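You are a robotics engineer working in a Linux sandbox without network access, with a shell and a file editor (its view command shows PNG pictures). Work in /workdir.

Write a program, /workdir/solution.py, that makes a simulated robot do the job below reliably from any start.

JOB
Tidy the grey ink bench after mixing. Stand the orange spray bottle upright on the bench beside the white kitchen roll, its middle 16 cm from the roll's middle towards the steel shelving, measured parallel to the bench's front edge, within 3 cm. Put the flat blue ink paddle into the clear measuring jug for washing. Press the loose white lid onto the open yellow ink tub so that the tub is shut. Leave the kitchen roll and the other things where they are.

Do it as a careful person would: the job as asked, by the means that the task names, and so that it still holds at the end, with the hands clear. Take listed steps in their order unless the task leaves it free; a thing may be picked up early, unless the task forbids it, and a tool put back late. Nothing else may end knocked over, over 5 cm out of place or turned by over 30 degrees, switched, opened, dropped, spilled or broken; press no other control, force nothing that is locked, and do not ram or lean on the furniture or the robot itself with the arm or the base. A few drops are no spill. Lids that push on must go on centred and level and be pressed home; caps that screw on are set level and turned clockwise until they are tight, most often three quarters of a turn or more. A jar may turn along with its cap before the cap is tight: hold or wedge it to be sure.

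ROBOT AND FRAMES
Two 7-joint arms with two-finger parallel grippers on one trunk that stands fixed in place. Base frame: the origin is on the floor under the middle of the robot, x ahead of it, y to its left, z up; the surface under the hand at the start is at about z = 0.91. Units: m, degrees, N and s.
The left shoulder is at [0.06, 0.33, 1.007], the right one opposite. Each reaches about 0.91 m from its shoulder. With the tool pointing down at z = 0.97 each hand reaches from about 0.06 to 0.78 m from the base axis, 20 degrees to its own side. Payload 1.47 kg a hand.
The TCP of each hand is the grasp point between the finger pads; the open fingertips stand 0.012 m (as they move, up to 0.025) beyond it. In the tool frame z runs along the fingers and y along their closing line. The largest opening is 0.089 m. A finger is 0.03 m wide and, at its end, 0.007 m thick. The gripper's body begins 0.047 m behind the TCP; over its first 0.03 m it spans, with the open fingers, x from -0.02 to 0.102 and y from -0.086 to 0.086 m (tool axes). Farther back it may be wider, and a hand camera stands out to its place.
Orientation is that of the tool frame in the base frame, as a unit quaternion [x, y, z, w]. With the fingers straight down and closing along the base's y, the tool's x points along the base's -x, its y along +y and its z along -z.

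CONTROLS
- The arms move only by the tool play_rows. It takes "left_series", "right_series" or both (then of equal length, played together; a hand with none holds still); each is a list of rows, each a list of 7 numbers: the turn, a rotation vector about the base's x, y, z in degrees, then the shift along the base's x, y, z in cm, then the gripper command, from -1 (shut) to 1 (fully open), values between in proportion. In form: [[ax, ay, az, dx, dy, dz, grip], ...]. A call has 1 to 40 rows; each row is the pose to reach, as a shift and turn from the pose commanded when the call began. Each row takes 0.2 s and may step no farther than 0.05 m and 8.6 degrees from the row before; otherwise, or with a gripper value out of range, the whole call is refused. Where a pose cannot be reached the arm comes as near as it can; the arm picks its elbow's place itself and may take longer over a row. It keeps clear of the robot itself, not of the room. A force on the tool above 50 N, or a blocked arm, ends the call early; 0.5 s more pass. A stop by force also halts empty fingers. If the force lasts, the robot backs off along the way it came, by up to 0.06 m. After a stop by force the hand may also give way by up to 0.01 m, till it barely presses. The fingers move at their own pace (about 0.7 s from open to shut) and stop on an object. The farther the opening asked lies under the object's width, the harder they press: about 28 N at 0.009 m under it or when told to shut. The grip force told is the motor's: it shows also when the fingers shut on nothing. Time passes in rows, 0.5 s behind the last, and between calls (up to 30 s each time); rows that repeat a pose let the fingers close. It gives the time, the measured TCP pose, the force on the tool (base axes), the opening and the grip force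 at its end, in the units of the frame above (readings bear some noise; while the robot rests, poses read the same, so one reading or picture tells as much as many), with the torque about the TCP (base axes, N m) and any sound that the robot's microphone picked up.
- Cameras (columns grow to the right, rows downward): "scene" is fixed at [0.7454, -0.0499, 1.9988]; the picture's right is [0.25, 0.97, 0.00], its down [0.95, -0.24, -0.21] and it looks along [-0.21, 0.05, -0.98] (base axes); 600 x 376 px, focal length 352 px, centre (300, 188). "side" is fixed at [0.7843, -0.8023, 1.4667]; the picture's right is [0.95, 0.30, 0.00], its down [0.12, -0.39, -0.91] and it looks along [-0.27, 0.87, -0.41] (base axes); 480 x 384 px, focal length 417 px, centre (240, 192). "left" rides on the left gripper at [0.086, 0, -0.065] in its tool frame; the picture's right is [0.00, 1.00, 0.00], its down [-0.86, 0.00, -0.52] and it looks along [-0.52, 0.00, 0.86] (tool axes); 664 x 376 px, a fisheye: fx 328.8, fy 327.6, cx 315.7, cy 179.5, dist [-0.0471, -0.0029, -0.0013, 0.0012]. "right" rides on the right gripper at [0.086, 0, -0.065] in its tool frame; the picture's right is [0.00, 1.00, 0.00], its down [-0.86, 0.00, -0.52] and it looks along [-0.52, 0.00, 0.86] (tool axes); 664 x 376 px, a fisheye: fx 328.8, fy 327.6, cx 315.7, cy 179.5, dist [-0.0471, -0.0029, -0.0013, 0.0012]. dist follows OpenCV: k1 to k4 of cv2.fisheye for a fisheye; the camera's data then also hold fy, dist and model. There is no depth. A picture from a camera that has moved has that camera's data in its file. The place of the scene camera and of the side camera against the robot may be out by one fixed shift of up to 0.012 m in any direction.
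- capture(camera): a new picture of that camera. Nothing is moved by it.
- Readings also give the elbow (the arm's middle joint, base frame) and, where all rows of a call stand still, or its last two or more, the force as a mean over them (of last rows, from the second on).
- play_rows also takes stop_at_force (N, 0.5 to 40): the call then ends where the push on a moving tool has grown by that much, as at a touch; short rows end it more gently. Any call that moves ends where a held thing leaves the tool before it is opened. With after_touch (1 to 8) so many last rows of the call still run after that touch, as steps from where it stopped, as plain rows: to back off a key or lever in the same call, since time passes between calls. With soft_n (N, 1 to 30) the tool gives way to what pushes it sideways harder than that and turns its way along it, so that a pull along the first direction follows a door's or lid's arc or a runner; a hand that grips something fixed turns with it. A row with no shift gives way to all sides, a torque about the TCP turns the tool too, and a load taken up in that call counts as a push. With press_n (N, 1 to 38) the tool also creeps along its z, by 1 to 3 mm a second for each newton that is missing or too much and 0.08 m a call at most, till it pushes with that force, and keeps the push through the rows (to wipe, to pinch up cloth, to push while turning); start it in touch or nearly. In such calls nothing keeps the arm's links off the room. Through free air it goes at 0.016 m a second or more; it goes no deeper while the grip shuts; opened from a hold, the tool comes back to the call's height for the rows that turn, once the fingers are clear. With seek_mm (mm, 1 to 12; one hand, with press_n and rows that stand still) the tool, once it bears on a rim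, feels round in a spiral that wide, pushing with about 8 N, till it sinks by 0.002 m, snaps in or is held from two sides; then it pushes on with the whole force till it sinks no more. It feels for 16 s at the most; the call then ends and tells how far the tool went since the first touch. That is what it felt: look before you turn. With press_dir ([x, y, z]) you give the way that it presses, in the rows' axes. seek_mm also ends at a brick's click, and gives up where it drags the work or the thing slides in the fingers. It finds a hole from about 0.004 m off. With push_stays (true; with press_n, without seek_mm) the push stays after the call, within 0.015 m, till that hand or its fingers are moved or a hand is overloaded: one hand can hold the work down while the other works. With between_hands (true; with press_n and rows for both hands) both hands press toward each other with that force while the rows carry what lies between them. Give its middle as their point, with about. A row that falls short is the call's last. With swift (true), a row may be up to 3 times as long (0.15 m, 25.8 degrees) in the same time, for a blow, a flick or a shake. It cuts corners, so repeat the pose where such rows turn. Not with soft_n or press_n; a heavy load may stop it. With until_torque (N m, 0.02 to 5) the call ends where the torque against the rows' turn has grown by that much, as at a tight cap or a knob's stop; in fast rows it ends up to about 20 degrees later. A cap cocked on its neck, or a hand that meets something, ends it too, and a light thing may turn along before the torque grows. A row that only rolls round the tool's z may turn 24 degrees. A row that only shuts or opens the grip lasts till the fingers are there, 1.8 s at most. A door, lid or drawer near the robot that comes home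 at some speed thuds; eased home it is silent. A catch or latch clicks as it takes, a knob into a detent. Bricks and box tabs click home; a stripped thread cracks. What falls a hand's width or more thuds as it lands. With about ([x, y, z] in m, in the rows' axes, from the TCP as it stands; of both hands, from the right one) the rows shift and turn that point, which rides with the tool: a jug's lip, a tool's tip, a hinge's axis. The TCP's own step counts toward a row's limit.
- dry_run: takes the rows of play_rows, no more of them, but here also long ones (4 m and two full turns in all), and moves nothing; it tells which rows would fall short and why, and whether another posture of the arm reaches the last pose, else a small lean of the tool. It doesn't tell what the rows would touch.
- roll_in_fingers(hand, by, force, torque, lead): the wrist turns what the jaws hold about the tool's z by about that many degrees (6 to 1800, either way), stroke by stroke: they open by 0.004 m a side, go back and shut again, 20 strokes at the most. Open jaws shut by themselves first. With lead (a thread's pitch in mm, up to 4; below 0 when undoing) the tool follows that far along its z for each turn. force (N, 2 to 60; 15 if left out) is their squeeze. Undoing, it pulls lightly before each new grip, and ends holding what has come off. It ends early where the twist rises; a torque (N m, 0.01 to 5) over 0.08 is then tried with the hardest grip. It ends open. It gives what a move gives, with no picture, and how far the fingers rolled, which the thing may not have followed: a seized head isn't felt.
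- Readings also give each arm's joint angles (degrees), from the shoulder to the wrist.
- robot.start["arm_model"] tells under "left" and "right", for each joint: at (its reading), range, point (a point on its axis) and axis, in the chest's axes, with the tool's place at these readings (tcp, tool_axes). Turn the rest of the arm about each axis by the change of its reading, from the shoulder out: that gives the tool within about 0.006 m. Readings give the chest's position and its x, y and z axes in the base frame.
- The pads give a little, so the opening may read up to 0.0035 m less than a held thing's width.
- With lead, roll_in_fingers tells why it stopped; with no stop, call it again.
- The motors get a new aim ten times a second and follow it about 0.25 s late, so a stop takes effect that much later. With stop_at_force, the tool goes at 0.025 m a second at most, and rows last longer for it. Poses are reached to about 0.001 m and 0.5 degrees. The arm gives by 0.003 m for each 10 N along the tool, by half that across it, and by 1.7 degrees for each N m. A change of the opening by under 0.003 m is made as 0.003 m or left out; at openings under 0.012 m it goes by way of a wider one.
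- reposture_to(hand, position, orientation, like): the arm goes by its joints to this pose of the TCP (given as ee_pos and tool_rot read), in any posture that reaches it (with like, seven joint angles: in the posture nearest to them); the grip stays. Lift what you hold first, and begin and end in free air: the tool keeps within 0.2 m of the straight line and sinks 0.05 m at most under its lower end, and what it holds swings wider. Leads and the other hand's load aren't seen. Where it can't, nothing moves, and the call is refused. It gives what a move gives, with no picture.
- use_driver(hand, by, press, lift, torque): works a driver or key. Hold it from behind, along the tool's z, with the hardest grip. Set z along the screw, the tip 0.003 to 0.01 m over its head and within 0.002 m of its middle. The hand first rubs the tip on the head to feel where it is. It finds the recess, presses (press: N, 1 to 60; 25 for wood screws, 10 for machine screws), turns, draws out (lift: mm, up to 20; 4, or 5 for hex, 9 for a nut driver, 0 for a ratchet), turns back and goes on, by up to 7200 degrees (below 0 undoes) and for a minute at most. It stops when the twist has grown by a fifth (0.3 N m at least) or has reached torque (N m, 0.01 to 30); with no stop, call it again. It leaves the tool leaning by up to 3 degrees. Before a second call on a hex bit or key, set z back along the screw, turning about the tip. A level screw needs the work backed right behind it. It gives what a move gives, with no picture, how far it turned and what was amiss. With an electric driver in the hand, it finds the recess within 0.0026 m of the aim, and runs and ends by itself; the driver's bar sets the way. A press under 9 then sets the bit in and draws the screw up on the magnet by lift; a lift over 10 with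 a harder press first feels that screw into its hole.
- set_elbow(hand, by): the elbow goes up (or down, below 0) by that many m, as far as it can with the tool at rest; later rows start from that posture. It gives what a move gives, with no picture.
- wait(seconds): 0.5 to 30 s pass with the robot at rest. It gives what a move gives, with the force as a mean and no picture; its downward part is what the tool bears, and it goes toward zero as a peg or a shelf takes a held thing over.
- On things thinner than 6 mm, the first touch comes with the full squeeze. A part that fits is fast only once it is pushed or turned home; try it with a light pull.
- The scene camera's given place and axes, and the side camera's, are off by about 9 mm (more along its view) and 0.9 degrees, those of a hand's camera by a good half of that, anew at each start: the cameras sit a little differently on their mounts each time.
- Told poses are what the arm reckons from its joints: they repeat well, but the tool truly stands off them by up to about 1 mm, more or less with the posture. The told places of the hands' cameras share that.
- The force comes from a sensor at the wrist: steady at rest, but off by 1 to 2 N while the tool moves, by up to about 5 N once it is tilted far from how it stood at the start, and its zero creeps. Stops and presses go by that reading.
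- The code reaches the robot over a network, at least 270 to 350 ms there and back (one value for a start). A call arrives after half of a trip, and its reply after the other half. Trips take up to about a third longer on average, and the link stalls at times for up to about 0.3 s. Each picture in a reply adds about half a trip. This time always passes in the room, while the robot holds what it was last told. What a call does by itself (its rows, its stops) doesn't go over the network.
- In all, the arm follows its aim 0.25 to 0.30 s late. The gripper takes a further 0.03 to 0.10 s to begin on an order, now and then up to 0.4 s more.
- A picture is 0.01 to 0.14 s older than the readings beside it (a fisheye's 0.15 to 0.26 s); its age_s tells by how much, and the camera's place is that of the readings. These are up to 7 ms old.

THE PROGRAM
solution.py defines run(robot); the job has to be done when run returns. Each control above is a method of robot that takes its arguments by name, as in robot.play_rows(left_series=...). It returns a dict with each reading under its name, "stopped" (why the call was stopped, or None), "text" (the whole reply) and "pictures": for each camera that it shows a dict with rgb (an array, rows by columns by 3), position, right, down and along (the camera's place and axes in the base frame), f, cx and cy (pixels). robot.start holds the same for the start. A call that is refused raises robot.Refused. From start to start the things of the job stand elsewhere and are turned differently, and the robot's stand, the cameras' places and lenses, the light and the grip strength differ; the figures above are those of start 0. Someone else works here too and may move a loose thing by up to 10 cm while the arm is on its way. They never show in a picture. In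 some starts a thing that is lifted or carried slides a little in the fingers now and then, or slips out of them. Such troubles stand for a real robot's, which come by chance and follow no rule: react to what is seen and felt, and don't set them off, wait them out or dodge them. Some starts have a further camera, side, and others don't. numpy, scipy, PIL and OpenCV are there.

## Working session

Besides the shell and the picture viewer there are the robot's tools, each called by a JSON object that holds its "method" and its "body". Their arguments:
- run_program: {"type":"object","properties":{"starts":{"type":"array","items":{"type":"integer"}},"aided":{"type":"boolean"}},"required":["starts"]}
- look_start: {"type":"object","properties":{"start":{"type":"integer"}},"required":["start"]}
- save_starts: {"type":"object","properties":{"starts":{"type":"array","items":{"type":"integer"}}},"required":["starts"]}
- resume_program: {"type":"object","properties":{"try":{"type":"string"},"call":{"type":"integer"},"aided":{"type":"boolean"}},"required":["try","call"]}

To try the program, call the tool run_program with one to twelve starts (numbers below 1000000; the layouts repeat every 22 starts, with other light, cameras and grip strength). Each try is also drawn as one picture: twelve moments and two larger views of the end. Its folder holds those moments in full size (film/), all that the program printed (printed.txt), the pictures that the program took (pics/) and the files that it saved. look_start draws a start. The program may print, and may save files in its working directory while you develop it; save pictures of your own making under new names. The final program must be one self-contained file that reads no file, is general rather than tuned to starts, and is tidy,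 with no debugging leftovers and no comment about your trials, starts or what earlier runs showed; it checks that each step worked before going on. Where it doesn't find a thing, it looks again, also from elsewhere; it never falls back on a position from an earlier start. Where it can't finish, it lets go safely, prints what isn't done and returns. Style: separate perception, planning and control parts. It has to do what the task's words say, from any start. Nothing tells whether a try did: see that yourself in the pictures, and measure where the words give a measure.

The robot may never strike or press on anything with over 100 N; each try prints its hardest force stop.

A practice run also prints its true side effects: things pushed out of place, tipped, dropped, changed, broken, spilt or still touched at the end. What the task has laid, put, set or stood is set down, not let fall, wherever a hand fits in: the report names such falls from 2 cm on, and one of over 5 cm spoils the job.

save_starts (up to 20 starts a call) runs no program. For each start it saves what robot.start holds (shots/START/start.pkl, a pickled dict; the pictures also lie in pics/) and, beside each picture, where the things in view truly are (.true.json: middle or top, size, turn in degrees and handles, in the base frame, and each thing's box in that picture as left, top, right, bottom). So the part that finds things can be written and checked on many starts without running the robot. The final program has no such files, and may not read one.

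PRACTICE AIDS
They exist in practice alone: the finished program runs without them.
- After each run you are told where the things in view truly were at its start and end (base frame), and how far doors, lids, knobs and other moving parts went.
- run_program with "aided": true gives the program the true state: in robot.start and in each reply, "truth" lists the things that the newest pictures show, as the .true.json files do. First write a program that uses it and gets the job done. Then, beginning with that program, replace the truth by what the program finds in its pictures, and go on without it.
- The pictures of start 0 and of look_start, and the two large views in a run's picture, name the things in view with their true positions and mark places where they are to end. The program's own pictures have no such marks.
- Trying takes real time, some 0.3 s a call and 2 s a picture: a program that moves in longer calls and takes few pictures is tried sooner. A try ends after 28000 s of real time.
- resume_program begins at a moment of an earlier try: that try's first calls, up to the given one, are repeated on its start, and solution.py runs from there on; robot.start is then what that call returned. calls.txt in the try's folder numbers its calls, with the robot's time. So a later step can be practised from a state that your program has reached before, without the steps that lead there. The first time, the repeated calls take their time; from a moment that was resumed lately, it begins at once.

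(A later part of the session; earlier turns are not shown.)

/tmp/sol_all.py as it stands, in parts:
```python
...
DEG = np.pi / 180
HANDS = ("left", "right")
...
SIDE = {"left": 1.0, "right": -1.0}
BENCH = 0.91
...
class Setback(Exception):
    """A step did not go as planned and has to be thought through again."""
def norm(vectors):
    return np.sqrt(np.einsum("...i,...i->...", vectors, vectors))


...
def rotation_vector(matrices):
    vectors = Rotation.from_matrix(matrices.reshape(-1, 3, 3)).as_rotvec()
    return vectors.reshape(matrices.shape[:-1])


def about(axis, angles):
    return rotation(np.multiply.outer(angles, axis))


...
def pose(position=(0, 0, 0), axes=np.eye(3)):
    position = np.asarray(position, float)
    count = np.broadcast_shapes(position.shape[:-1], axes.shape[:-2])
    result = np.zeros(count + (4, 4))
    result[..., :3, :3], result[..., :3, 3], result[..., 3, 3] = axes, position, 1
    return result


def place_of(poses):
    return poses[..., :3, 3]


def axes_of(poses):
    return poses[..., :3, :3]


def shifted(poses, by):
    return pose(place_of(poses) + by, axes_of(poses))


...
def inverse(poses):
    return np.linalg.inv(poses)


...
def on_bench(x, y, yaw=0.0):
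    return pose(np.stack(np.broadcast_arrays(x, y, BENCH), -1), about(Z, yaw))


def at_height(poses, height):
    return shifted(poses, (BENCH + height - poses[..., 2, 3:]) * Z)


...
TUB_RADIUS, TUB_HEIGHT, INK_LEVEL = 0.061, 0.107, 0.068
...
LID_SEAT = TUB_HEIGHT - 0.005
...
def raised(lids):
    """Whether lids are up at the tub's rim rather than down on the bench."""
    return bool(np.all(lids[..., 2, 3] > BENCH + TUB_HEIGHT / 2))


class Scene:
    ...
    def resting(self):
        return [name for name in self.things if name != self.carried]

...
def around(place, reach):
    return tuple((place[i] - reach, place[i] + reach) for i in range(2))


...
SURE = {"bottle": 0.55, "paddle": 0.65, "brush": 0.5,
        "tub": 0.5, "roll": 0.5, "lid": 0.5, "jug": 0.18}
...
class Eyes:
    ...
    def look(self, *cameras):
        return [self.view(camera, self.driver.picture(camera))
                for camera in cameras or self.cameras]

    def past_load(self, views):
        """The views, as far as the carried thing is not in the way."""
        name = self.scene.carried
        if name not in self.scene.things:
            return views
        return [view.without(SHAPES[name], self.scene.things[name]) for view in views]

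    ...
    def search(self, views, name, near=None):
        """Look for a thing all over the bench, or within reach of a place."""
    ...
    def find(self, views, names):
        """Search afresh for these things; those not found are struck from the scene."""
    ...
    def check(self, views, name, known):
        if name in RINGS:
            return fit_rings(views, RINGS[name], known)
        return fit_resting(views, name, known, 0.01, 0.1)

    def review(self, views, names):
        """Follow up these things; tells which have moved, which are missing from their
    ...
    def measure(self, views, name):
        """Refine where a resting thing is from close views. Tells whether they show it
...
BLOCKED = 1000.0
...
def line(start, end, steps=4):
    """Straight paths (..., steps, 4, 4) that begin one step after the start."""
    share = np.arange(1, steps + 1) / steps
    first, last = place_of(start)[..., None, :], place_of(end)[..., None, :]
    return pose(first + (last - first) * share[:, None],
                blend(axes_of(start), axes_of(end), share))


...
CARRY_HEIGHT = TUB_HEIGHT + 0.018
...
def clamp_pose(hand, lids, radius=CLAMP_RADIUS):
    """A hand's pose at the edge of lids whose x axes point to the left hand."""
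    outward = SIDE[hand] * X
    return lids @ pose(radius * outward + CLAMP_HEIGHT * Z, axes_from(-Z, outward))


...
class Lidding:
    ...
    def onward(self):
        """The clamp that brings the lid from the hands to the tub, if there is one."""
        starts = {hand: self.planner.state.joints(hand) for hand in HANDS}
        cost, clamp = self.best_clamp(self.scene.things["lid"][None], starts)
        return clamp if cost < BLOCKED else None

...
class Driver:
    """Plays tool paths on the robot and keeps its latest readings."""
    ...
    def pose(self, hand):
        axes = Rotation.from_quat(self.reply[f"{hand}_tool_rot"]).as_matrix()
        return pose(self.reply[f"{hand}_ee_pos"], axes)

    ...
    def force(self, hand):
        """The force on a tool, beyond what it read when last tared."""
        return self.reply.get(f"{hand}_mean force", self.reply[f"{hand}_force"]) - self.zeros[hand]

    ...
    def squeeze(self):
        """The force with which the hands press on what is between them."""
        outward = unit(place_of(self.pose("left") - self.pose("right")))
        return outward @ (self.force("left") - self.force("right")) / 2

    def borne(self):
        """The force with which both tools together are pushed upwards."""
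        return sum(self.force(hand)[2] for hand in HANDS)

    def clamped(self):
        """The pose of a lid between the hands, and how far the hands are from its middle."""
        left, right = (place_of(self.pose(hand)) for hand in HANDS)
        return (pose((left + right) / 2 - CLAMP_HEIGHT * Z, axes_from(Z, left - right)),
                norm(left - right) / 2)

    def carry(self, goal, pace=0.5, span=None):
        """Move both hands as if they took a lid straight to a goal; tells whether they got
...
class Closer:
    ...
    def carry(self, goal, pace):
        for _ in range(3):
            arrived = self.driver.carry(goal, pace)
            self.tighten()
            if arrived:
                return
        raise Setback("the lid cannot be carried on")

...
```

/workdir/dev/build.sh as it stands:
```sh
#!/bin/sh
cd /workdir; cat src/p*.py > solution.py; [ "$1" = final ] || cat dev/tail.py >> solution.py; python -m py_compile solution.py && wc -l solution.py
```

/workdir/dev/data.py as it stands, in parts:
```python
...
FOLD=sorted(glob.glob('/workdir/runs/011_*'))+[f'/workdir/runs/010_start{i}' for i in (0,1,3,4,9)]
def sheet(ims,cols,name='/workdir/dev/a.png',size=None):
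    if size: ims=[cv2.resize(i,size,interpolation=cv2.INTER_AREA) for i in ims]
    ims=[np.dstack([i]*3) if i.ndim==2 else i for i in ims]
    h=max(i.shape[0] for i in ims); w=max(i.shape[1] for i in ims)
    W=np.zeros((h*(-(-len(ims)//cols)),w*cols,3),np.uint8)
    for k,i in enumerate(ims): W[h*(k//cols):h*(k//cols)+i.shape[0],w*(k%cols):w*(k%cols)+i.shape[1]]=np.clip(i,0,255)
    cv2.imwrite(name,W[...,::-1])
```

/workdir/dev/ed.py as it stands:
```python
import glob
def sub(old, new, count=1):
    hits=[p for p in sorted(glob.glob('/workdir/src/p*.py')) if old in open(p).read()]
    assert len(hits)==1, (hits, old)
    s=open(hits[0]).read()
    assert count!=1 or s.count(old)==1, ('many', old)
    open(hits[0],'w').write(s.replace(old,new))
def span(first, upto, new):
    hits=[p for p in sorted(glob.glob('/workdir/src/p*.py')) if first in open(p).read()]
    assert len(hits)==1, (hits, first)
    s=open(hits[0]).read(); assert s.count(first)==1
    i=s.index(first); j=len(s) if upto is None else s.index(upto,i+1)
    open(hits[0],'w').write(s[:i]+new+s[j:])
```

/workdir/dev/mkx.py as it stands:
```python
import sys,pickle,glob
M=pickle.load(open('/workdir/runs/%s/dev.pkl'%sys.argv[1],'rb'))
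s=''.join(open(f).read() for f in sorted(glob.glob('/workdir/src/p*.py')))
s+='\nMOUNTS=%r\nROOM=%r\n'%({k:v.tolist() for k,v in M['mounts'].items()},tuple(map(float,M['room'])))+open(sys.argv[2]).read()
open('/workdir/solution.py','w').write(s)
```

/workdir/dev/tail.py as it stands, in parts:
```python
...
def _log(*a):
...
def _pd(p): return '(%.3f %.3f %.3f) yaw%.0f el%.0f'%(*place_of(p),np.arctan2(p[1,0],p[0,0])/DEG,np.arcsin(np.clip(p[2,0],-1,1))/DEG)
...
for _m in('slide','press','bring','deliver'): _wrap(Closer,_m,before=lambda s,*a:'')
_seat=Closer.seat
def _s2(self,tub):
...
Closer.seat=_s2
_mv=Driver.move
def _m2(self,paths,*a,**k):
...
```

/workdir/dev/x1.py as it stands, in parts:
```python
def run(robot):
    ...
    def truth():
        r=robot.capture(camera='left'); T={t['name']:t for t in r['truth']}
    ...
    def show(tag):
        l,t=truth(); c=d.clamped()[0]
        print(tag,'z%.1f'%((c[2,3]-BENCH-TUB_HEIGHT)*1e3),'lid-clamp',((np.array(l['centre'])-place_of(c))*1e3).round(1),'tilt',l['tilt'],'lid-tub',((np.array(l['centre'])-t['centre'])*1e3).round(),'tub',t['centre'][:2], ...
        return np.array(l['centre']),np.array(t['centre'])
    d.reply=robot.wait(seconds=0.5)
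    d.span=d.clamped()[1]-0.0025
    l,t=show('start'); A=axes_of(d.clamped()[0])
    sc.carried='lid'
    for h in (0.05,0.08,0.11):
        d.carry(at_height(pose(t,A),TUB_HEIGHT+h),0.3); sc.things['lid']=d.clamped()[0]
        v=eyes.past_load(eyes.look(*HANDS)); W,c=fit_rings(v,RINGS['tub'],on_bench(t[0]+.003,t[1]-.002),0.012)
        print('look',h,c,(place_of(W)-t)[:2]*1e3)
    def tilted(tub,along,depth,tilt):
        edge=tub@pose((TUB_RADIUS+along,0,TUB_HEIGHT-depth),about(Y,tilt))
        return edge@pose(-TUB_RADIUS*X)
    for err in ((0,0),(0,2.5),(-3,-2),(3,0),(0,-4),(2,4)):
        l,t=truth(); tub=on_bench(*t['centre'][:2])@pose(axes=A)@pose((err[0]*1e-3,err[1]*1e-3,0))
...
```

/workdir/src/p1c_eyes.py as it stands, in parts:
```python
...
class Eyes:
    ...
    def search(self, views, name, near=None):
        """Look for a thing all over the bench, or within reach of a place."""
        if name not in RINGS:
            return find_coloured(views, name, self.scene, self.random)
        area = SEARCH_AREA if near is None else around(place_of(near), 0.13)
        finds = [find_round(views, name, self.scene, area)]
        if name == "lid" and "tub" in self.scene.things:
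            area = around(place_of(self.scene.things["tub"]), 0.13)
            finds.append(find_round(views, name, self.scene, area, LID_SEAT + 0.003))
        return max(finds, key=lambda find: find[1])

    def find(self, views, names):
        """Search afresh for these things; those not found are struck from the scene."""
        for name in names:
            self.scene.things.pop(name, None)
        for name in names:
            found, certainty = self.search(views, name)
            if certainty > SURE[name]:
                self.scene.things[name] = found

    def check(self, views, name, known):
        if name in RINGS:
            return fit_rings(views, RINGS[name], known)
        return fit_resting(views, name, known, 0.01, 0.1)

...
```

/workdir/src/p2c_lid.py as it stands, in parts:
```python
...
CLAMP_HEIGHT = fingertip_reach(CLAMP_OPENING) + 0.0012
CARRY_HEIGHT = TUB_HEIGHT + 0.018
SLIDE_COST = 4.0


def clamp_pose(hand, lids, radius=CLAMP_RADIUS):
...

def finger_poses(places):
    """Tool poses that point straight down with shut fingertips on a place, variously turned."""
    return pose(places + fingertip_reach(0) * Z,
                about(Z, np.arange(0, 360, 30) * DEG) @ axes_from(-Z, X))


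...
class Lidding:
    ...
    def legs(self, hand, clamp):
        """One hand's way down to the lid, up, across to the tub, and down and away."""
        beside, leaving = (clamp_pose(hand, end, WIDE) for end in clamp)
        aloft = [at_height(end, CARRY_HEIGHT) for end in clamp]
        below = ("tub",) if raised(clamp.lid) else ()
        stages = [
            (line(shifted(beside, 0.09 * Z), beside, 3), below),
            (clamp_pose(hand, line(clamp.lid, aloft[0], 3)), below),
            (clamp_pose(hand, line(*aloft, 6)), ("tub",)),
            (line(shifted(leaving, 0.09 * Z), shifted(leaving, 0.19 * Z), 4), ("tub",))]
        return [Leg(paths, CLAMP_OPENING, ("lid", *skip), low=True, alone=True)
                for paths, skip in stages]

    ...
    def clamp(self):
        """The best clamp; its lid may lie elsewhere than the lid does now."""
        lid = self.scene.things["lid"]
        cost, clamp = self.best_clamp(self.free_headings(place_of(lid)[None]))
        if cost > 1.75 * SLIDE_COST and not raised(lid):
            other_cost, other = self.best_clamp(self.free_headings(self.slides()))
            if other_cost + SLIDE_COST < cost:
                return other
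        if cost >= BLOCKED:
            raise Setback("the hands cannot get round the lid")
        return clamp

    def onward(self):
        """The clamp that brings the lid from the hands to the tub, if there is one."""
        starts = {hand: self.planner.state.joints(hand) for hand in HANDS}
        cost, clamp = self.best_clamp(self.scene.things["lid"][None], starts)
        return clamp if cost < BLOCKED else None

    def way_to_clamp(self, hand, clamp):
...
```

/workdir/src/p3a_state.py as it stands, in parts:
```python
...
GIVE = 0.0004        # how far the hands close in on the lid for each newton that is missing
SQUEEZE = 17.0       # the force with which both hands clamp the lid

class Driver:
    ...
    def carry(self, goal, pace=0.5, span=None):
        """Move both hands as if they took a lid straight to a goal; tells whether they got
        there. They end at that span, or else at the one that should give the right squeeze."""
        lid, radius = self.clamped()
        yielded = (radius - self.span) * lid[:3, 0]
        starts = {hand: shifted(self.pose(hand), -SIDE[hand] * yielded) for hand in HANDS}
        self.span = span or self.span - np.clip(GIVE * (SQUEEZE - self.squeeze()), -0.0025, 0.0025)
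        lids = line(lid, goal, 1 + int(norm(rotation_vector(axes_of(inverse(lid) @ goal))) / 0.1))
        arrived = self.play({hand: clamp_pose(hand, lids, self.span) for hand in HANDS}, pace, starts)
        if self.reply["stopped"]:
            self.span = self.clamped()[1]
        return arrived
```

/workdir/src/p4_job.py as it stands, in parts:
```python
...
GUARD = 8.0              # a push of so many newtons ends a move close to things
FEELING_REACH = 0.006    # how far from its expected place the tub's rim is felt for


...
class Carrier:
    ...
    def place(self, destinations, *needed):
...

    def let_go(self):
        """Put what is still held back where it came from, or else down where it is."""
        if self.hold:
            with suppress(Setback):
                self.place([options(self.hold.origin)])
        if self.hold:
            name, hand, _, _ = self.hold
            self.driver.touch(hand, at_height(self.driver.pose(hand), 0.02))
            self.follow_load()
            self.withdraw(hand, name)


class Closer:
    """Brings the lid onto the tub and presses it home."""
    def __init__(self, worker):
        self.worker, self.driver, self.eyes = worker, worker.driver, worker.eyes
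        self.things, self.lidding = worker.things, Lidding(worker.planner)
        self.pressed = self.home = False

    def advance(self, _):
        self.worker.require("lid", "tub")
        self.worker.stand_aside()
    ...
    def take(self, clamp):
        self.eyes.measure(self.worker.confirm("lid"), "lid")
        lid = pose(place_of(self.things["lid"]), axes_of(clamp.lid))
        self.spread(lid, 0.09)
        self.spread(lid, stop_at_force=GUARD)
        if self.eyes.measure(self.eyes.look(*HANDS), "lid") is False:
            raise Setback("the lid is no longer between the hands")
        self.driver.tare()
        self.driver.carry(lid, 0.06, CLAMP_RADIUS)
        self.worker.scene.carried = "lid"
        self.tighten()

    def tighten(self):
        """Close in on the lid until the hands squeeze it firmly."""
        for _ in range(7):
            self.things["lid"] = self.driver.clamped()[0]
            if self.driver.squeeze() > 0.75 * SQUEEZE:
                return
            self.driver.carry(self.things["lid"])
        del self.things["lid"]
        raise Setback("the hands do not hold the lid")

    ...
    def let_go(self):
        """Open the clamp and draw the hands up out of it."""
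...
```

```bash
cd /workdir; python - <<'E'
s=open('dev/x1.py').read()
i=s.index("    for h in (0.05")
s=s[:i]+'''    def tilted(tub,az,along,depth,tilt):
        T=pose(axes=about(Z,az))
        edge=tub@T@pose((TUB_RADIUS+along,0,TUB_HEIGHT-depth),about(Y,tilt))
        return edge@pose(-TUB_RADIUS*X)@inverse(T)
    for k,(err,tl) in enumerate((((0,0),9),((0,3),9),((1.5,-3),9),((-1.5,3),9),((2.5,0),9),((-2.5,0),9),((2.5,0),13),((-2.5,0),13),((3.5,0),13))):
        az=(90 if k%2 else -90)*DEG
        l,t=truth(); tub=on_bench(*t['centre'][:2])@pose(axes=A)@pose((err[0]*1e-3,err[1]*1e-3,0))
        print('ERR',err,tl,az/DEG)
        d.carry(tilted(tub,az,0.005,-0.004,tl*DEG),0.3); hang=d.borne(); log=[]
        for depth in (0.002,0.0035):
            d.carry(tilted(tub,az,0.005,depth,tl*DEG),0.05); log.append(d.borne()-hang)
            if log[-1]>1.5: break
        d.carry(tilted(tub,az,-0.005,depth,tl*DEG),0.03); log.append(d.borne()-hang)
        show('  dragged')
        for tilt in (4,0):
            d.carry(tilted(tub,az,-0.006,0.0035,tilt*DEG),0.1); log.append(d.borne()-hang)
        show('  level %s'%np.round(log,1))
        d.carry(at_height(d.clamped()[0],TUB_HEIGHT+0.012),0.2)
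'''
open('dev/x2.py','w').write(s)
from pathlib import Path
E
python - <<'E'
import sys; sys.path.insert(0,'/workdir/dev')
from ed import *
sub('''        lids = line(lid, goal, 1 + int(norm(rotation_vector(axes_of(inverse(lid) @ goal))) / 0.1))''','''        lids = line(lid, goal, 1 + int(norm(goal[:2, 0] - lid[:2, 0]) / 0.1))''')
sub('''        starts = {hand: shifted(self.pose(hand), -SIDE[hand] * yielded) for hand in HANDS}
''','''        starts = {hand: shifted(self.pose(hand), -SIDE[hand] * yielded
                                - YIELD * self.force(hand)[2] * Z) for hand in HANDS}
''')
sub('''SQUEEZE = 17.0 ''','''YIELD = 0.0003       # how far an arm gives way along the tool for each newton
SQUEEZE = 17.0 ''')
E
python dev/mkx.py 022_start4 dev/x2.py
```

```text
(no output)
```

{"method": "resume_program", "body": {"try": "022_start4", "call": 139, "aided": true}}

```text
start 4: the program ran to its end; ended at 530 s after 92 calls; force stops 0; side effects: yellow ink/cap is still touched; picture: runs/025_start4/film.png
truly, at the start (base frame, m): small spray bottle middle [0.726, 0.045, 1.003], turned 56.0 degrees; ink bench worktop top [0.538, 0.05, 0.91], turned -90.0 degrees; blue ink paddle middle [0.285, 0.131, 0.916], turned 90.0 degrees; measuring jug middle [0.73, -0.032, 0.982], turned -156.0 degrees; yellow ink tub middle [0.413, -0.124, 0.964], turned -25.0 degrees; yellow ink tub lid middle [0.4, 0.121, 0.915], turned 90.0 degrees; kitchen roll middle [0.528, 0.404, 1.025], turned 90.0 degrees; scrubbing brush middle [0.554, 0.037, 0.952], turned 92.0 degrees; sponge middle [0.45, -0.37, 0.926]
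truly, at the end (base frame, m): small spray bottle middle [0.542, 0.238, 1.022], turned 105.0 degrees; ink bench worktop top [0.538, 0.05, 0.91], turned -90.0 degrees; blue ink paddle middle [0.76, -0.045, 1.021], turned 137.0 degrees; measuring jug middle [0.729, -0.034, 0.982], turned -154.0 degrees; yellow ink tub middle [0.401, -0.123, 0.964], turned -30.0 degrees; yellow ink tub lid middle [0.401, -0.121, 1.035], turned 74.0 degrees; scrubbing brush middle [0.554, 0.037, 0.952], turned 92.0 degrees; sponge middle [0.45, -0.37, 0.926]; mixing cup middle [0.35, -0.5, 0.955], turned 90.0 degrees; kitchen scale tare button middle [0.675, -0.364, 0.929], slid to -0.0 (shut 0.0, open 0.002); mixing cup middle [0.5, -0.5, 0.955], turned 90.0 degrees; kitchen scale middle [0.73, -0.45, 0.919], turned -180.0 degrees
truly, parts that move: kitchen scale tare button slides from 0 (shut) to 2 (open) mm: -0 at the start, -0 to -0 on the way, -0 at the end
tart z18.2 lid-clamp [1.2 0.3 5.8] tilt 1 lid-tub [ 0.  1. 77.] tub [0.413, -0.124] 0 sq20.5 Fz -0.4 0.3
ERR (0, 0) 9 -90.0
  dragged z5.4 lid-clamp [-2.4 -0.8  5.6] tilt 9 lid-tub [ 1.  0. 64.] tub [0.41, -0.125] 0 sq17.0 Fz 0.5 -0.6
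  level [ 0.  -0.5  0.   1.2  5.2] z-2.2 lid-clamp [ 1.  -0.5  6.2] tilt 2 lid-tub [ 1.  0. 57.] tub [0.407, -0.126] 0 sq17.3 Fz 2.4 2.7
ERR (0, 3) 9 90.0
  dragged z5.7 lid-clamp [3.7 0.8 6.3] tilt 7 lid-tub [-1.  0. 65.] tub [0.409, -0.126] 0 sq16.3 Fz -0.4 0.2
  level [0.3 0.1 0.  0.  0.1] z-3.1 lid-clamp [-0.2 -0.3  6.1] tilt 2 lid-tub [ 0. -1. 56.] tub [0.41, -0.125] 0 sq17.3 Fz 0.1 -0.2
ERR (1.5, -3) 9 -90.0
  dragged z5.4 lid-clamp [-2.4 -1.3  6.6] tilt 11 lid-tub [ 2.  0. 65.] tub [0.408, -0.125] 0 sq17.4 Fz 0.0 -0.7
  level [ 0.  -0.2 -0.5 -0.1  3.8] z-2.2 lid-clamp [ 0.2 -0.4  6.2] tilt 2 lid-tub [ 1.  0. 57.] tub [0.406, -0.125] 0 sq17.2 Fz -0.5 4.1
ERR (-1.5, 3) 9 90.0
  dragged z5.7 lid-clamp [2.7 0.7 6.3] tilt 7 lid-tub [-1. -2. 65.] tub [0.407, -0.125] 0 sq17.3 Fz 0.3 0.6
  level [-0.2  0.   0.9  1.9  4. ] z-1.9 lid-clamp [0.4 0.2 6.9] tilt 1 lid-tub [ 2. -1. 58.] tub [0.408, -0.125] 0 sq15.9 Fz 3.8 0.2
ERR (2.5, 0) 9 -90.0
  dragged z5.4 lid-clamp [-2.7 -0.4  6.6] tilt 10 lid-tub [ 1.  1. 65.] tub [0.404, -0.124] 0 sq17.6 Fz 0.2 -0.7
  level [-0.1  0.1 -0.3 -0.8  5.4] z-2.3 lid-clamp [ 0.2 -0.3  6.3] tilt 2 lid-tub [ 1.  0. 57.] tub [0.401, -0.124] 0 sq18.2 Fz 2.1 3.1
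ERR (-2.5, 0) 9 90.0
  dragged z6.0 lid-clamp [2.6 1.  7. ] tilt 8 lid-tub [-1. -3. 66.] tub [0.405, -0.123] 0 sq16.8 Fz -0.4 0.2
  level [0.2 0.5 0.3 0.8 5.9] z-1.8 lid-clamp [0.4 0.3 6.8] tilt 1 lid-tub [ 1. -2. 58.] tub [0.407, -0.123] 0 sq17.3 Fz 4.0 1.4
ERR (2.5, 0) 13 -90.0
  dragged z9.9 lid-clamp [-4.3 -1.1  7.1] tilt 14 lid-tub [ 2.  2. 70.] tub [0.403, -0.123] 0 sq17.6 Fz 0.0 -0.6
  level [0.2 0.1 0.  2.5 5.4] z-2.2 lid-clamp [0.6 0.1 6.2] tilt 1 lid-tub [ 1.  1. 57.] tub [0.4, -0.123] 0 sq17.6 Fz 0.2 4.6
ERR (-2.5, 0) 13 90.0
  dragged z9.9 lid-clamp [4.6 0.5 7.1] tilt 13 lid-tub [-2. -3. 70.] tub [0.405, -0.123] 0 sq16.6 Fz -1.0 0.3
  level [-0.1  0.2 -0.3  0.3  4.2] z-1.6 lid-clamp [-0.1  0.1  6.6] tilt 0 lid-tub [-1. -1. 58.] tub [0.408, -0.123] 0 sq16.4 Fz 1.3 2.5
ERR (3.5, 0) 13 -90.0
  dragged z9.8 lid-clamp [-3.7 -1.1  7.2] tilt 13 lid-tub [ 3.  3. 70.] tub [0.403, -0.123] 0 sq17.5 Fz 0.1 -0.3
  level [ 0.2 -0.4  0.2  1.6  6.5] z-2.1 lid-clamp [-0.2  0.6  7.1] tilt 0 lid-tub [ 0.  3. 58.] tub [0.401, -0.123] 0 sq17.1 Fz 2.2 3.9
```

```bash
cd /workdir; python - <<'E'
s=open('dev/x2.py').read()
i=s.index("    for k,(err,tl)")
s=s[:i]+'''    for k,(lat,tl) in enumerate(((0,5),(0,5),(1,5),(1,5),(-1,5),(-1,5),(2,5),(2,5),(-2,5),(-2,5),(2,8),(2,8),(-2,8),(-2,8))):
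        az=(180 if k%2 else 0)*DEG
        l,t=truth(); tub=on_bench(*t['centre'][:2])@pose(axes=A)@pose((0,lat*1e-3,0))
        d.carry(tilted(tub,az,0.004,-0.004,tl*DEG),0.3); hang=d.borne(); log=[]
        for depth in (0.002,0.0035):
            d.carry(tilted(tub,az,0.004,depth,tl*DEG),0.05); log.append(d.borne()-hang)
            if log[-1]>1.5: break
        d.carry(tilted(tub,az,-0.004,depth,tl*DEG),0.03); log.append(d.borne()-hang)
        for tilt in (2,0):
            d.carry(tilted(tub,az,-0.005,0.0035,tilt*DEG),0.05); log.append(d.borne()-hang)
        show('%s %s %d %s'%(lat,tl,az/DEG,np.round(log,1)))
        d.carry(at_height(d.clamped()[0],TUB_HEIGHT+0.012),0.2)
'''
s=s.replace("""print(tag,'z%.1f'%((c[2,3]-BENCH-TUB_HEIGHT)*1e3),'lid-clamp',((np.array(l['centre'])-place_of(c))*1e3).round(1),""","print(tag,")
open('dev/x3.py','w').write(s)
E
python dev/mkx.py 022_start4 dev/x3.py
```

```text
(no output)
```

{"method": "resume_program", "body": {"try": "022_start4", "call": 139, "aided": true}}

```text
start 4: the program ran to its end; ended at 597 s after 128 calls; force stops 0; side effects: yellow ink/cap is still touched; picture: runs/026_start4/film.png
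truly, at the start (base frame, m): small spray bottle middle [0.726, 0.045, 1.003], turned 56.0 degrees; ink bench worktop top [0.538, 0.05, 0.91], turned -90.0 degrees; blue ink paddle middle [0.285, 0.131, 0.916], turned 90.0 degrees; measuring jug middle [0.73, -0.032, 0.982], turned -156.0 degrees; yellow ink tub middle [0.413, -0.124, 0.964], turned -25.0 degrees; yellow ink tub lid middle [0.4, 0.121, 0.915], turned 90.0 degrees; kitchen roll middle [0.528, 0.404, 1.025], turned 90.0 degrees; scrubbing brush middle [0.554, 0.037, 0.952], turned 92.0 degrees; sponge middle [0.45, -0.37, 0.926]
truly, at the end (base frame, m): small spray bottle middle [0.542, 0.238, 1.022], turned 105.0 degrees; ink bench worktop top [0.538, 0.05, 0.91], turned -90.0 degrees; blue ink paddle middle [0.76, -0.045, 1.021], turned 137.0 degrees; measuring jug middle [0.729, -0.034, 0.982], turned -154.0 degrees; yellow ink tub middle [0.414, -0.122, 0.964], turned -19.0 degrees; yellow ink tub lid middle [0.414, -0.123, 1.035], turned 74.0 degrees; scrubbing brush middle [0.554, 0.037, 0.952], turned 92.0 degrees; sponge middle [0.45, -0.37, 0.926]; kitchen scale tare button middle [0.675, -0.364, 0.929], slid to -0.0 (shut 0.0, open 0.002); mixing cup middle [0.5, -0.5, 0.955], turned 90.0 degrees; mixing cup middle [0.35, -0.5, 0.955], turned 90.0 degrees; kitchen scale middle [0.73, -0.45, 0.919], turned -180.0 degrees
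truly, parts that move: kitchen scale tare button slides from 0 (shut) to 2 (open) mm: -0 at the start, -0 to -0 on the way, -0 at the end
start tilt 1 lid-tub [ 0.  1. 77.] tub [0.413, -0.124] 0 sq20.5 Fz -0.4 0.3
0 5 0 [-0.  -0.   0.4 -0.5  6. ] tilt 1 lid-tub [ 0.  0. 57.] tub [0.415, -0.129] 0 sq16.5 Fz 1.0 4.9
0 5 180 [ 0.2  0.5  0.1 -0.3  0.2] tilt 0 lid-tub [ 0.  0. 54.] tub [0.414, -0.124] 0 sq16.0 Fz -0.1 -0.2
1 5 0 [ 0.1  0.3  0.1 -0.3  0.1] tilt 1 lid-tub [ 0.  0. 55.] tub [0.415, -0.129] 0 sq16.9 Fz -0.3 0.2
1 5 180 [0.2 0.4 0.4 0.5 7.2] tilt 1 lid-tub [ 0. -1. 57.] tub [0.413, -0.124] 0 sq16.9 Fz 4.0 2.7
-1 5 0 [-0.1  0.3 -0.5 -0.2  0.2] tilt 1 lid-tub [ 0.  0. 55.] tub [0.415, -0.129] 0 sq18.0 Fz 0.0 -0.1
-1 5 180 [0.5 0.3 0.1 0.5 0.3] tilt 1 lid-tub [ 0.  0. 55.] tub [0.415, -0.123] 0 sq17.7 Fz -0.1 -0.4
2 5 0 [ 0.4 -0.1  0.5  0.1 -0.2] tilt 1 lid-tub [ 0. -1. 56.] tub [0.415, -0.128] 0 sq17.2 Fz -0.8 0.1
2 5 180 [ 0.4  0.4  0.1 -0.1  0. ] tilt 0 lid-tub [-1.  1. 55.] tub [0.411, -0.124] 0 sq16.4 Fz -0.4 -0.5
-2 5 0 [-0.1 -0.4  0.7 -0.2 -0.4] tilt 0 lid-tub [ 0. -1. 55.] tub [0.413, -0.127] 0 sq17.3 Fz -0.4 0.0
-2 5 180 [-0.  -0.   0.2 -0.1 -0.1] tilt 0 lid-tub [ 0.  1. 55.] tub [0.414, -0.122] 0 sq16.0 Fz -0.3 -0.1
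2 8 0 [-0.1 -0.2  0.  -0.2 -0.2] tilt 1 lid-tub [ 0. -1. 56.] tub [0.413, -0.127] 0 sq17.2 Fz -0.2 -0.3
2 8 180 [-0.1  0.  -0.3 -0.  -0.2] tilt 0 lid-tub [ 0.  0. 55.] tub [0.41, -0.124] 0 sq17.1 Fz -0.6 0.0
-2 8 0 [0.6 0.3 0.3 0.1 0.3] tilt 1 lid-tub [ 0. -1. 56.] tub [0.413, -0.128] 0 sq16.8 Fz 0.1 -0.3
-2 8 180 [-0.5 -0.1 -0.5 -0.2 -0.5] tilt 0 lid-tub [ 0. -1. 55.] tub [0.414, -0.122] 0 sq17.1 Fz -0.2 -0.4
```

```bash
cd /workdir/dev; cat > e2.py <<'E'
from ed import *
sub('''CARRY_HEIGHT = TUB_HEIGHT + 0.018
''','''CARRY_HEIGHT = TUB_HEIGHT + 0.018
LOOK_HEIGHT = TUB_HEIGHT + 0.09    # from here the hands' cameras see the rim past the lid
HOOK_TILT = 7 * DEG
''')
sub('''def finger_poses(places):''','''def hooked(tubs, way, beyond, depth, tilt):
    """Lids tilted down to the left hand (way 1) or to the right one (way -1), with their
    low edge that far beyond and below the rim of tubs."""
    edge = way * TUB_RADIUS * X
    low = edge + way * beyond * X + (TUB_HEIGHT - depth) * Z
    return tubs @ pose(low, about(Y, way * tilt)) @ pose(-edge)


def finger_poses(places):''')
sub('''        stages = [
            (line(shifted(beside''','''        tilted = np.stack([hooked(clamp.tub, way, 0, 0, HOOK_TILT) for way in (1, 0, -1)], -3)
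        stages = [
            (line(shifted(beside''')
sub('''            (clamp_pose(hand, line(*aloft, 6)), ("tub",)),
            (line(shifted(leaving, 0.09 * Z), shifted(leaving, 0.19 * Z), 4), ("tub",))]''','''            (clamp_pose(hand, np.concatenate([line(*aloft, 6), tilted], -3)), ("tub",)),
            (line(shifted(leaving, LID_SEAT * Z), shifted(leaving, LOOK_HEIGHT * Z)), ("tub",))]''')
sub('''FEELING_REACH = 0.006    # how far from its expected place the tub's rim is felt for
''','''HOOKINGS = ((1, 0.0), (-1, 0.0), (1, 0.003), (-1, -0.003), (1, 0.0))    # way, offset sideways
''')
span('''    def tighten(self):''','''    def let_go(self):
        """Open the clamp''','''    def tighten(self, lid):
        """Close in on the lid until the hands squeeze it firmly."""
        for _ in range(7):
            self.things["lid"] = self.driver.clamped()[0]
            if self.driver.squeeze() > 0.75 * SQUEEZE:
                return
            self.driver.carry(lid)
        del self.things["lid"]
        raise Setback("the hands do not hold the lid")

    def carry(self, goal, pace):
        for _ in range(3):
            arrived = self.driver.carry(goal, pace)
            self.tighten(goal if arrived else self.driver.clamped()[0])
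            if arrived:
                return
        raise Setback("the lid cannot be carried on")

    def carry_to(self, place, height):
        """Take the lid across at carrying height, and then to that height over a place."""
        if norm(place_of(place - self.things["lid"])[:2]) > 0.012:
            self.carry(at_height(self.things["lid"], CARRY_HEIGHT), 0.3)
            self.carry(at_height(place, CARRY_HEIGHT), 0.4)
        self.carry(at_height(place, height), 0.3)

    def deliver(self, clamp):
        """Lay the lid on the tub; if that fails, take it back to where it lay."""
        origin = self.things["lid"]
        try:
            for way, offset in HOOKINGS:
                clamp = self.sight_tub(clamp)
                if self.hook(clamp.tub @ pose(offset * Y), way):
                    break
            self.set_down(np.arange(0.005, 0.012, 0.0015))
        except Setback:
            self.things.pop("tub", None)
            if "lid" in self.things:
                self.carry_to(origin, origin[2, 3] - BENCH)
            raise
        self.things["tub"] = at_height(self.things["lid"], 0.0)

    def sight_tub(self, clamp):
        """Hold the lid high over the tub, following that if it has been moved; gives the
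        clamp with the tub where the cameras then show it."""
        for _ in range(3):
            self.carry_to(pose(place_of(self.things["tub"]), axes_of(clamp.tub)), LOOK_HEIGHT)
            views = self.eyes.look()
            if self.eyes.measure(views, "tub"):
                return clamp._replace(tub=pose(place_of(self.things["tub"]), axes_of(clamp.tub)))
            if self.eyes.review(views, ["tub"]).missing:
                break
            clamp = self.lidding.onward()
        raise Setback("the tub is not where it was")

    def hook(self, tub, way):
        """Dip the lid's edge outside the rim, draw it against the rim, which centres it,
        and level it; tells whether it has then sunk over the rim all round."""
        self.carry(hooked(tub, way, 0.004, -0.004, HOOK_TILT), 0.3)
        self.hanging = self.driver.borne()
        for depth in (0.002, 0.0035):
            if not self.bears():
                self.carry(hooked(tub, way, 0.004, depth, HOOK_TILT), 0.05)
                dipped = depth
        self.carry(hooked(tub, way, -0.004, dipped, HOOK_TILT), 0.03)
        self.carry(hooked(tub, way, -0.005, 0.0035, HOOK_TILT / 3), 0.05)
        self.carry(hooked(tub, way, -0.006, 0.0035, 0.0), 0.05)
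        return not self.bears()

    def bears(self):
        """Whether something pushes against the lid from below."""
        return self.driver.borne() - self.hanging > 2.0

    def set_down(self, depths):
        """Let the lid down step by step below the rim's level, until the tub bears it."""
        for depth in depths:
            if self.bears():
                return
            self.carry(at_height(self.things["lid"], TUB_HEIGHT - depth), 0.05)
        raise Setback("the lid does not come to rest on the tub")

''')
sub('''        self.tighten()

''','''        self.tighten(lid)

''')
sub('''        self.pressed = self.home = False

    def advance''','''        self.pressed = self.home = False
        self.hanging = 0.0    # what the hands read as borne while the lid hangs free

    def advance''')
sub('''        """The clamp that brings the lid from the hands to the tub, if there is one."""''','''        """The clamp that brings the lid from the hands to the tub."""''')
sub('''        return clamp if cost < BLOCKED else None
''','''        if cost >= BLOCKED:
            raise Setback("the hands cannot take the lid to the tub")
        return clamp
''')
s=open('tail.py').read()
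i=s.index("_seat=Closer.seat"); j=s.index("_mv=Driver.move")
s=s[:i]+'''_seat=Closer.hook
def _s2(self,tub,way):
    _S['seat']=1; n=_S['n']
    try: r=_seat(self,tub,way)
    finally: _S['seat']=0
    _log('hook',r,way,'calls',_S['n']-n,'borne %.1f'%(self.driver.borne()-self.hanging),_pd(self.things['lid'])); return r
Closer.hook=_s2
'''+s[j:]
open('tail.py','w').write(s)
E
python e2.py; grep -n "def take" -A16 ../src/p4_job.py; cat /workdir/runs/026_start4/calls.txt | tail -3
```

```text
326:    def take(self, clamp):
327-        self.eyes.measure(self.worker.confirm("lid"), "lid")
328-        lid = pose(place_of(self.things["lid"]), axes_of(clamp.lid))
329-        self.spread(lid, 0.09)
330-        self.spread(lid, stop_at_force=GUARD)
331-        if self.eyes.measure(self.eyes.look(*HANDS), "lid") is False:
332-            raise Setback("the lid is no longer between the hands")
333-        self.driver.tare()
334-        self.driver.carry(lid, 0.06, CLAMP_RADIUS)
335-        self.worker.scene.carried = "lid"
336-        self.tighten(lid)
337-
338-    def tighten(self, lid):
339-        """Close in on the lid until the hands squeeze it firmly."""
340-        for _ in range(7):
341-            self.things["lid"] = self.driver.clamped()[0]
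342-            if self.driver.squeeze() > 0.75 * SQUEEZE:
265 595.0 s play_rows
266 595.4 s capture
267 597.0 s play_rows
```

```bash
cd /workdir/dev; cat > e3.py <<'E'
from ed import *
sub('''            if not self.bears():
                self.carry(hooked(tub, way, 0.004, depth, HOOK_TILT), 0.05)
                dipped = depth
        self.carry(hooked(tub, way, -0.004, dipped, HOOK_TILT), 0.03)''','''            self.carry(hooked(tub, way, 0.004, depth, HOOK_TILT), 0.05)
            if self.bears():
                break
        self.carry(hooked(tub, way, -0.004, depth, HOOK_TILT), 0.03)''')
sub('''            self.things.pop("tub", None)
''','')
sub('''            clamp = self.lidding.onward()
        raise Setback("the tub''','''            clamp = self.lidding.onward()
        del self.things["tub"]
        raise Setback("the tub''')
sub('''            self.set_down(np.arange(0.005, 0.012, 0.0015))''','''            self.set_down()''')
sub('''    def set_down(self, depths):''','''    def set_down(self):''')
sub('''        for depth in depths:
            if self.bears''','''        for depth in np.arange(0.005, 0.013, 0.0015):
            if self.bears''')
sub('''        if name == "lid" and "tub" in self.scene.things:
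            area = around(place_of(self.scene.things["tub"]), 0.13)
            finds''','''        if name == "lid":
            if "tub" in self.scene.things:
                area = around(place_of(self.scene.things["tub"]), 0.13)
            finds''')
span('''    def find(self, views, names):''','''    def check(self''','''    def find(self, views, names):
        """Search afresh for these things; those not found are struck from the scene."""
        things, views = self.scene.things, self.past_load(views)
        for name in names:
            things.pop(name, None)
        for name in names:
            found, certainty = self.search(views, name)
            if certainty > SURE[name]:
                things[name] = found
        if "lid" in self.scene.resting() and raised(things["lid"]):
            things["tub"] = at_height(things["lid"], 0.0)

''')
E
python e3.py; ./build.sh
```

```text
2332 solution.py
```

{"method": "run_program", "body": {"starts": [12,13,14,15], "aided": true}}

```text
start 12: the program ran to its end; ended at 587 s after 235 calls; force stops 0; side effects: none; picture: runs/027_start12/film.png
truly, at the start (base frame, m): small spray bottle middle [0.817, 0.143, 0.932], turned 91.0 degrees; ink bench worktop top [0.638, 0.1, 0.91], turned -90.0 degrees; blue ink paddle middle [0.385, 0.213, 0.916], turned 90.0 degrees; measuring jug middle [0.57, -0.122, 0.982], turned -3.0 degrees; yellow ink tub middle [0.375, -0.038, 0.964], turned 175.0 degrees; yellow ink tub lid middle [0.5, 0.203, 0.915], turned 90.0 degrees
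truly, at the end (base frame, m): small spray bottle middle [0.618, 0.339, 1.022], turned 166.0 degrees; ink bench worktop top [0.638, 0.1, 0.91], turned -90.0 degrees; blue ink paddle middle [0.58, -0.121, 1.021], turned -179.0 degrees; measuring jug middle [0.57, -0.122, 0.982], turned -3.0 degrees; yellow ink tub middle [0.376, -0.044, 0.964], turned 176.0 degrees; mixing cup middle [0.45, -0.45, 0.955], turned 90.0 degrees
truly, parts that move: kitchen scale tare button slides from 0 (shut) to 2 (open) mm: -0 at the start, -0 to -0 on the way, -0 at the end; small spray bottle trigger turns from 0 (shut) to 20 (open) degrees: -0 at the start, -0 to -0 on the way, -0 at the end; top ink bench drawer slides from 0 (shut) to 475 (open) mm: 0 at the start, 0 to 0 on the way, 0 at the end; second ink bench drawer slides from 0 (shut) to 475 (open) mm: 0 at the start, 0 to 0 on the way, 0 at the end; left ink bench cupboard door turns from 0 (shut) to 94 (open) degrees: 0 at the start, 0 to 0 on the way, 0 at the end
Setback: there is no free way for the left hand.
Setback: there is no free way for the left hand.
The bench is tidy.

start 13: the program ran to its end; ended at 590 s after 234 calls; force stops 0; side effects: none; picture: runs/027_start13/film.png
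truly, at the start (base frame, m): small spray bottle middle [0.817, 0.093, 0.932], turned 91.0 degrees; ink bench worktop top [0.638, 0.05, 0.91], turned -90.0 degrees; blue ink paddle middle [0.477, 0.346, 0.916], turned -179.0 degrees; measuring jug middle [0.762, -0.132, 0.982], turned 88.0 degrees; yellow ink tub middle [0.514, -0.105, 0.964], turned -113.0 degrees; yellow ink tub lid middle [0.5, 0.153, 0.915], turned 90.0 degrees
truly, at the end (base frame, m): small spray bottle middle [0.66, 0.376, 1.022], turned 166.0 degrees; ink bench worktop top [0.638, 0.05, 0.91], turned -90.0 degrees; blue ink paddle middle [0.75, -0.173, 1.02], turned 62.0 degrees; measuring jug middle [0.762, -0.132, 0.982], turned 88.0 degrees; yellow ink tub middle [0.516, -0.109, 0.964], turned -110.0 degrees; mixing cup middle [0.45, -0.5, 0.955], turned 90.0 degrees
truly, parts that move: kitchen scale tare button slides from 0 (shut) to 2 (open) mm: -0 at the start, -0 to -0 on the way, -0 at the end; small spray bottle trigger turns from 0 (shut) to 20 (open) degrees: -0 at the start, -0 to -0 on the way, -0 at the end; top ink bench drawer slides from 0 (shut) to 475 (open) mm: 0 at the start, 0 to 0 on the way, 0 at the end; second ink bench drawer slides from 0 (shut) to 475 (open) mm: 0 at the start, 0 to 0 on the way, 0 at the end
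The bench is tidy.

start 14: the program ran to its end; ended at 1187 s after 385 calls; force stops 0; side effects: none; picture: runs/027_start14/film.png
truly, at the start (base frame, m): small spray bottle middle [0.79, 0.165, 0.932], turned 159.0 degrees; ink bench worktop top [0.588, 0.05, 0.91], turned -90.0 degrees; blue ink paddle middle [0.386, 0.438, 0.916], turned 96.0 degrees; measuring jug middle [0.837, 0.051, 0.982], turned 105.0 degrees; yellow ink tub middle [0.336, -0.056, 0.964], turned -107.0 degrees; scrubbing brush middle [0.609, 0.111, 0.952], turned 89.0 degrees; yellow ink tub lid middle [0.45, 0.194, 0.915], turned 90.0 degrees; kitchen roll middle [0.574, 0.436, 1.025], turned 90.0 degrees
truly, at the end (base frame, m): small spray bottle middle [0.79, 0.165, 0.932], turned 159.0 degrees; ink bench worktop top [0.588, 0.05, 0.91], turned -90.0 degrees; blue ink paddle middle [0.83, 0.012, 1.02], turned 63.0 degrees; measuring jug middle [0.837, 0.051, 0.982], turned 105.0 degrees; yellow ink tub middle [0.332, -0.065, 0.964], turned -108.0 degrees; mixing cup middle [0.4, -0.5, 0.955], turned 90.0 degrees; kitchen roll middle [0.574, 0.436, 1.025], turned 90.0 degrees
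truly, parts that move: kitchen scale tare button slides from 0 (shut) to 2 (open) mm: -0 at the start, -0 to -0 on the way, -0 at the end; small spray bottle trigger turns from 0 (shut) to 20 (open) degrees: -0 at the start, -0 to -0 on the way, -0 at the end; top ink bench drawer slides from 0 (shut) to 475 (open) mm: 0 at the start, 0 to 0 on the way, 0 at the end; second ink bench drawer slides from 0 (shut) to 475 (open) mm: 0 at the start, 0 to 0 on the way, 0 at the end
Setback: neither hand can take the bottle.
Setback: neither hand can take the bottle.
Setback: neither hand can take the bottle.
Setback: neither hand can take the bottle.
Setback: neither hand can take the bottle.
Setback: neither hand can take the bottle.
Setback: neither hand can take the bottle.
Setback: neither hand can take the bottle.
Setback: neither hand can take the bottle.
Setback: neither hand can take the bottle.
Setback: the paddle is not where it was.
Setback: neither hand can take the bottle.
Setback: neither hand can take the bottle.
Setback: neither hand can take the bottle.
Setback: neither hand can take the bottle.
Setback: neither hand can take the bottle.
Setback: neither hand can take the bottle.
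Setback: neither hand can take the bottle.
Setback: neither hand can take the bottle.
Setback: neither hand can take the bottle.
Setback: neither hand can take the bottle.
Setback: neither hand can take the bottle.
Setback: neither hand can take the bottle.
Setback: neither hand can take the bottle.
Setback: neither hand can take the bottle.
Setback: neither hand can take the bottle.
Setback: neither hand can take the bottle.
Setback: neither hand can take the bottle.
Setback: neither hand can take the bottle.
Setback: neither hand can take the bottle.
Setback: neither hand can take the bottle.
Not done: stand the bottle beside the roll

start 15: the program ran to its end; ended at 566 s after 231 calls; force stops 0; side effects: none; picture: runs/027_start15/film.png
truly, at the start (base frame, m): small spray bottle middle [0.817, 0.171, 0.932], turned 91.0 degrees; ink bench worktop top [0.638, 0.1, 0.91], turned -90.0 degrees; blue ink paddle middle [0.385, 0.241, 0.916], turned 90.0 degrees; measuring jug middle [0.478, -0.157, 0.982], turned 105.0 degrees; yellow ink tub middle [0.506, 0.08, 0.964], turned 170.0 degrees; yellow ink tub lid middle [0.5, 0.231, 0.915], turned 90.0 degrees
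truly, at the end (base frame, m): small spray bottle middle [0.645, 0.382, 1.022], turned 167.0 degrees; ink bench worktop top [0.638, 0.1, 0.91], turned -90.0 degrees; blue ink paddle middle [0.489, -0.198, 1.019], turned 105.0 degrees; measuring jug middle [0.478, -0.157, 0.982], turned 105.0 degrees; yellow ink tub middle [0.504, 0.072, 0.964], turned 169.0 degrees; mixing cup middle [0.45, -0.45, 0.955], turned 90.0 degrees
truly, parts that move: kitchen scale tare button slides from 0 (shut) to 2 (open) mm: -0 at the start, -0 to -0 on the way, -0 at the end; small spray bottle trigger turns from 0 (shut) to 20 (open) degrees: -0 at the start, -0 to -0 on the way, -0 at the end; top ink bench drawer slides from 0 (shut) to 475 (open) mm: 0 at the start, 0 to 0 on the way, 0 at the end; second ink bench drawer slides from 0 (shut) to 475 (open) mm: 0 at the start, 0 to 0 on the way, 0 at the end; left ink bench cupboard door turns from 0 (shut) to 94 (open) degrees: 0 at the start, 0 to 0 on the way, 0 at the end
The bench is tidy.
```

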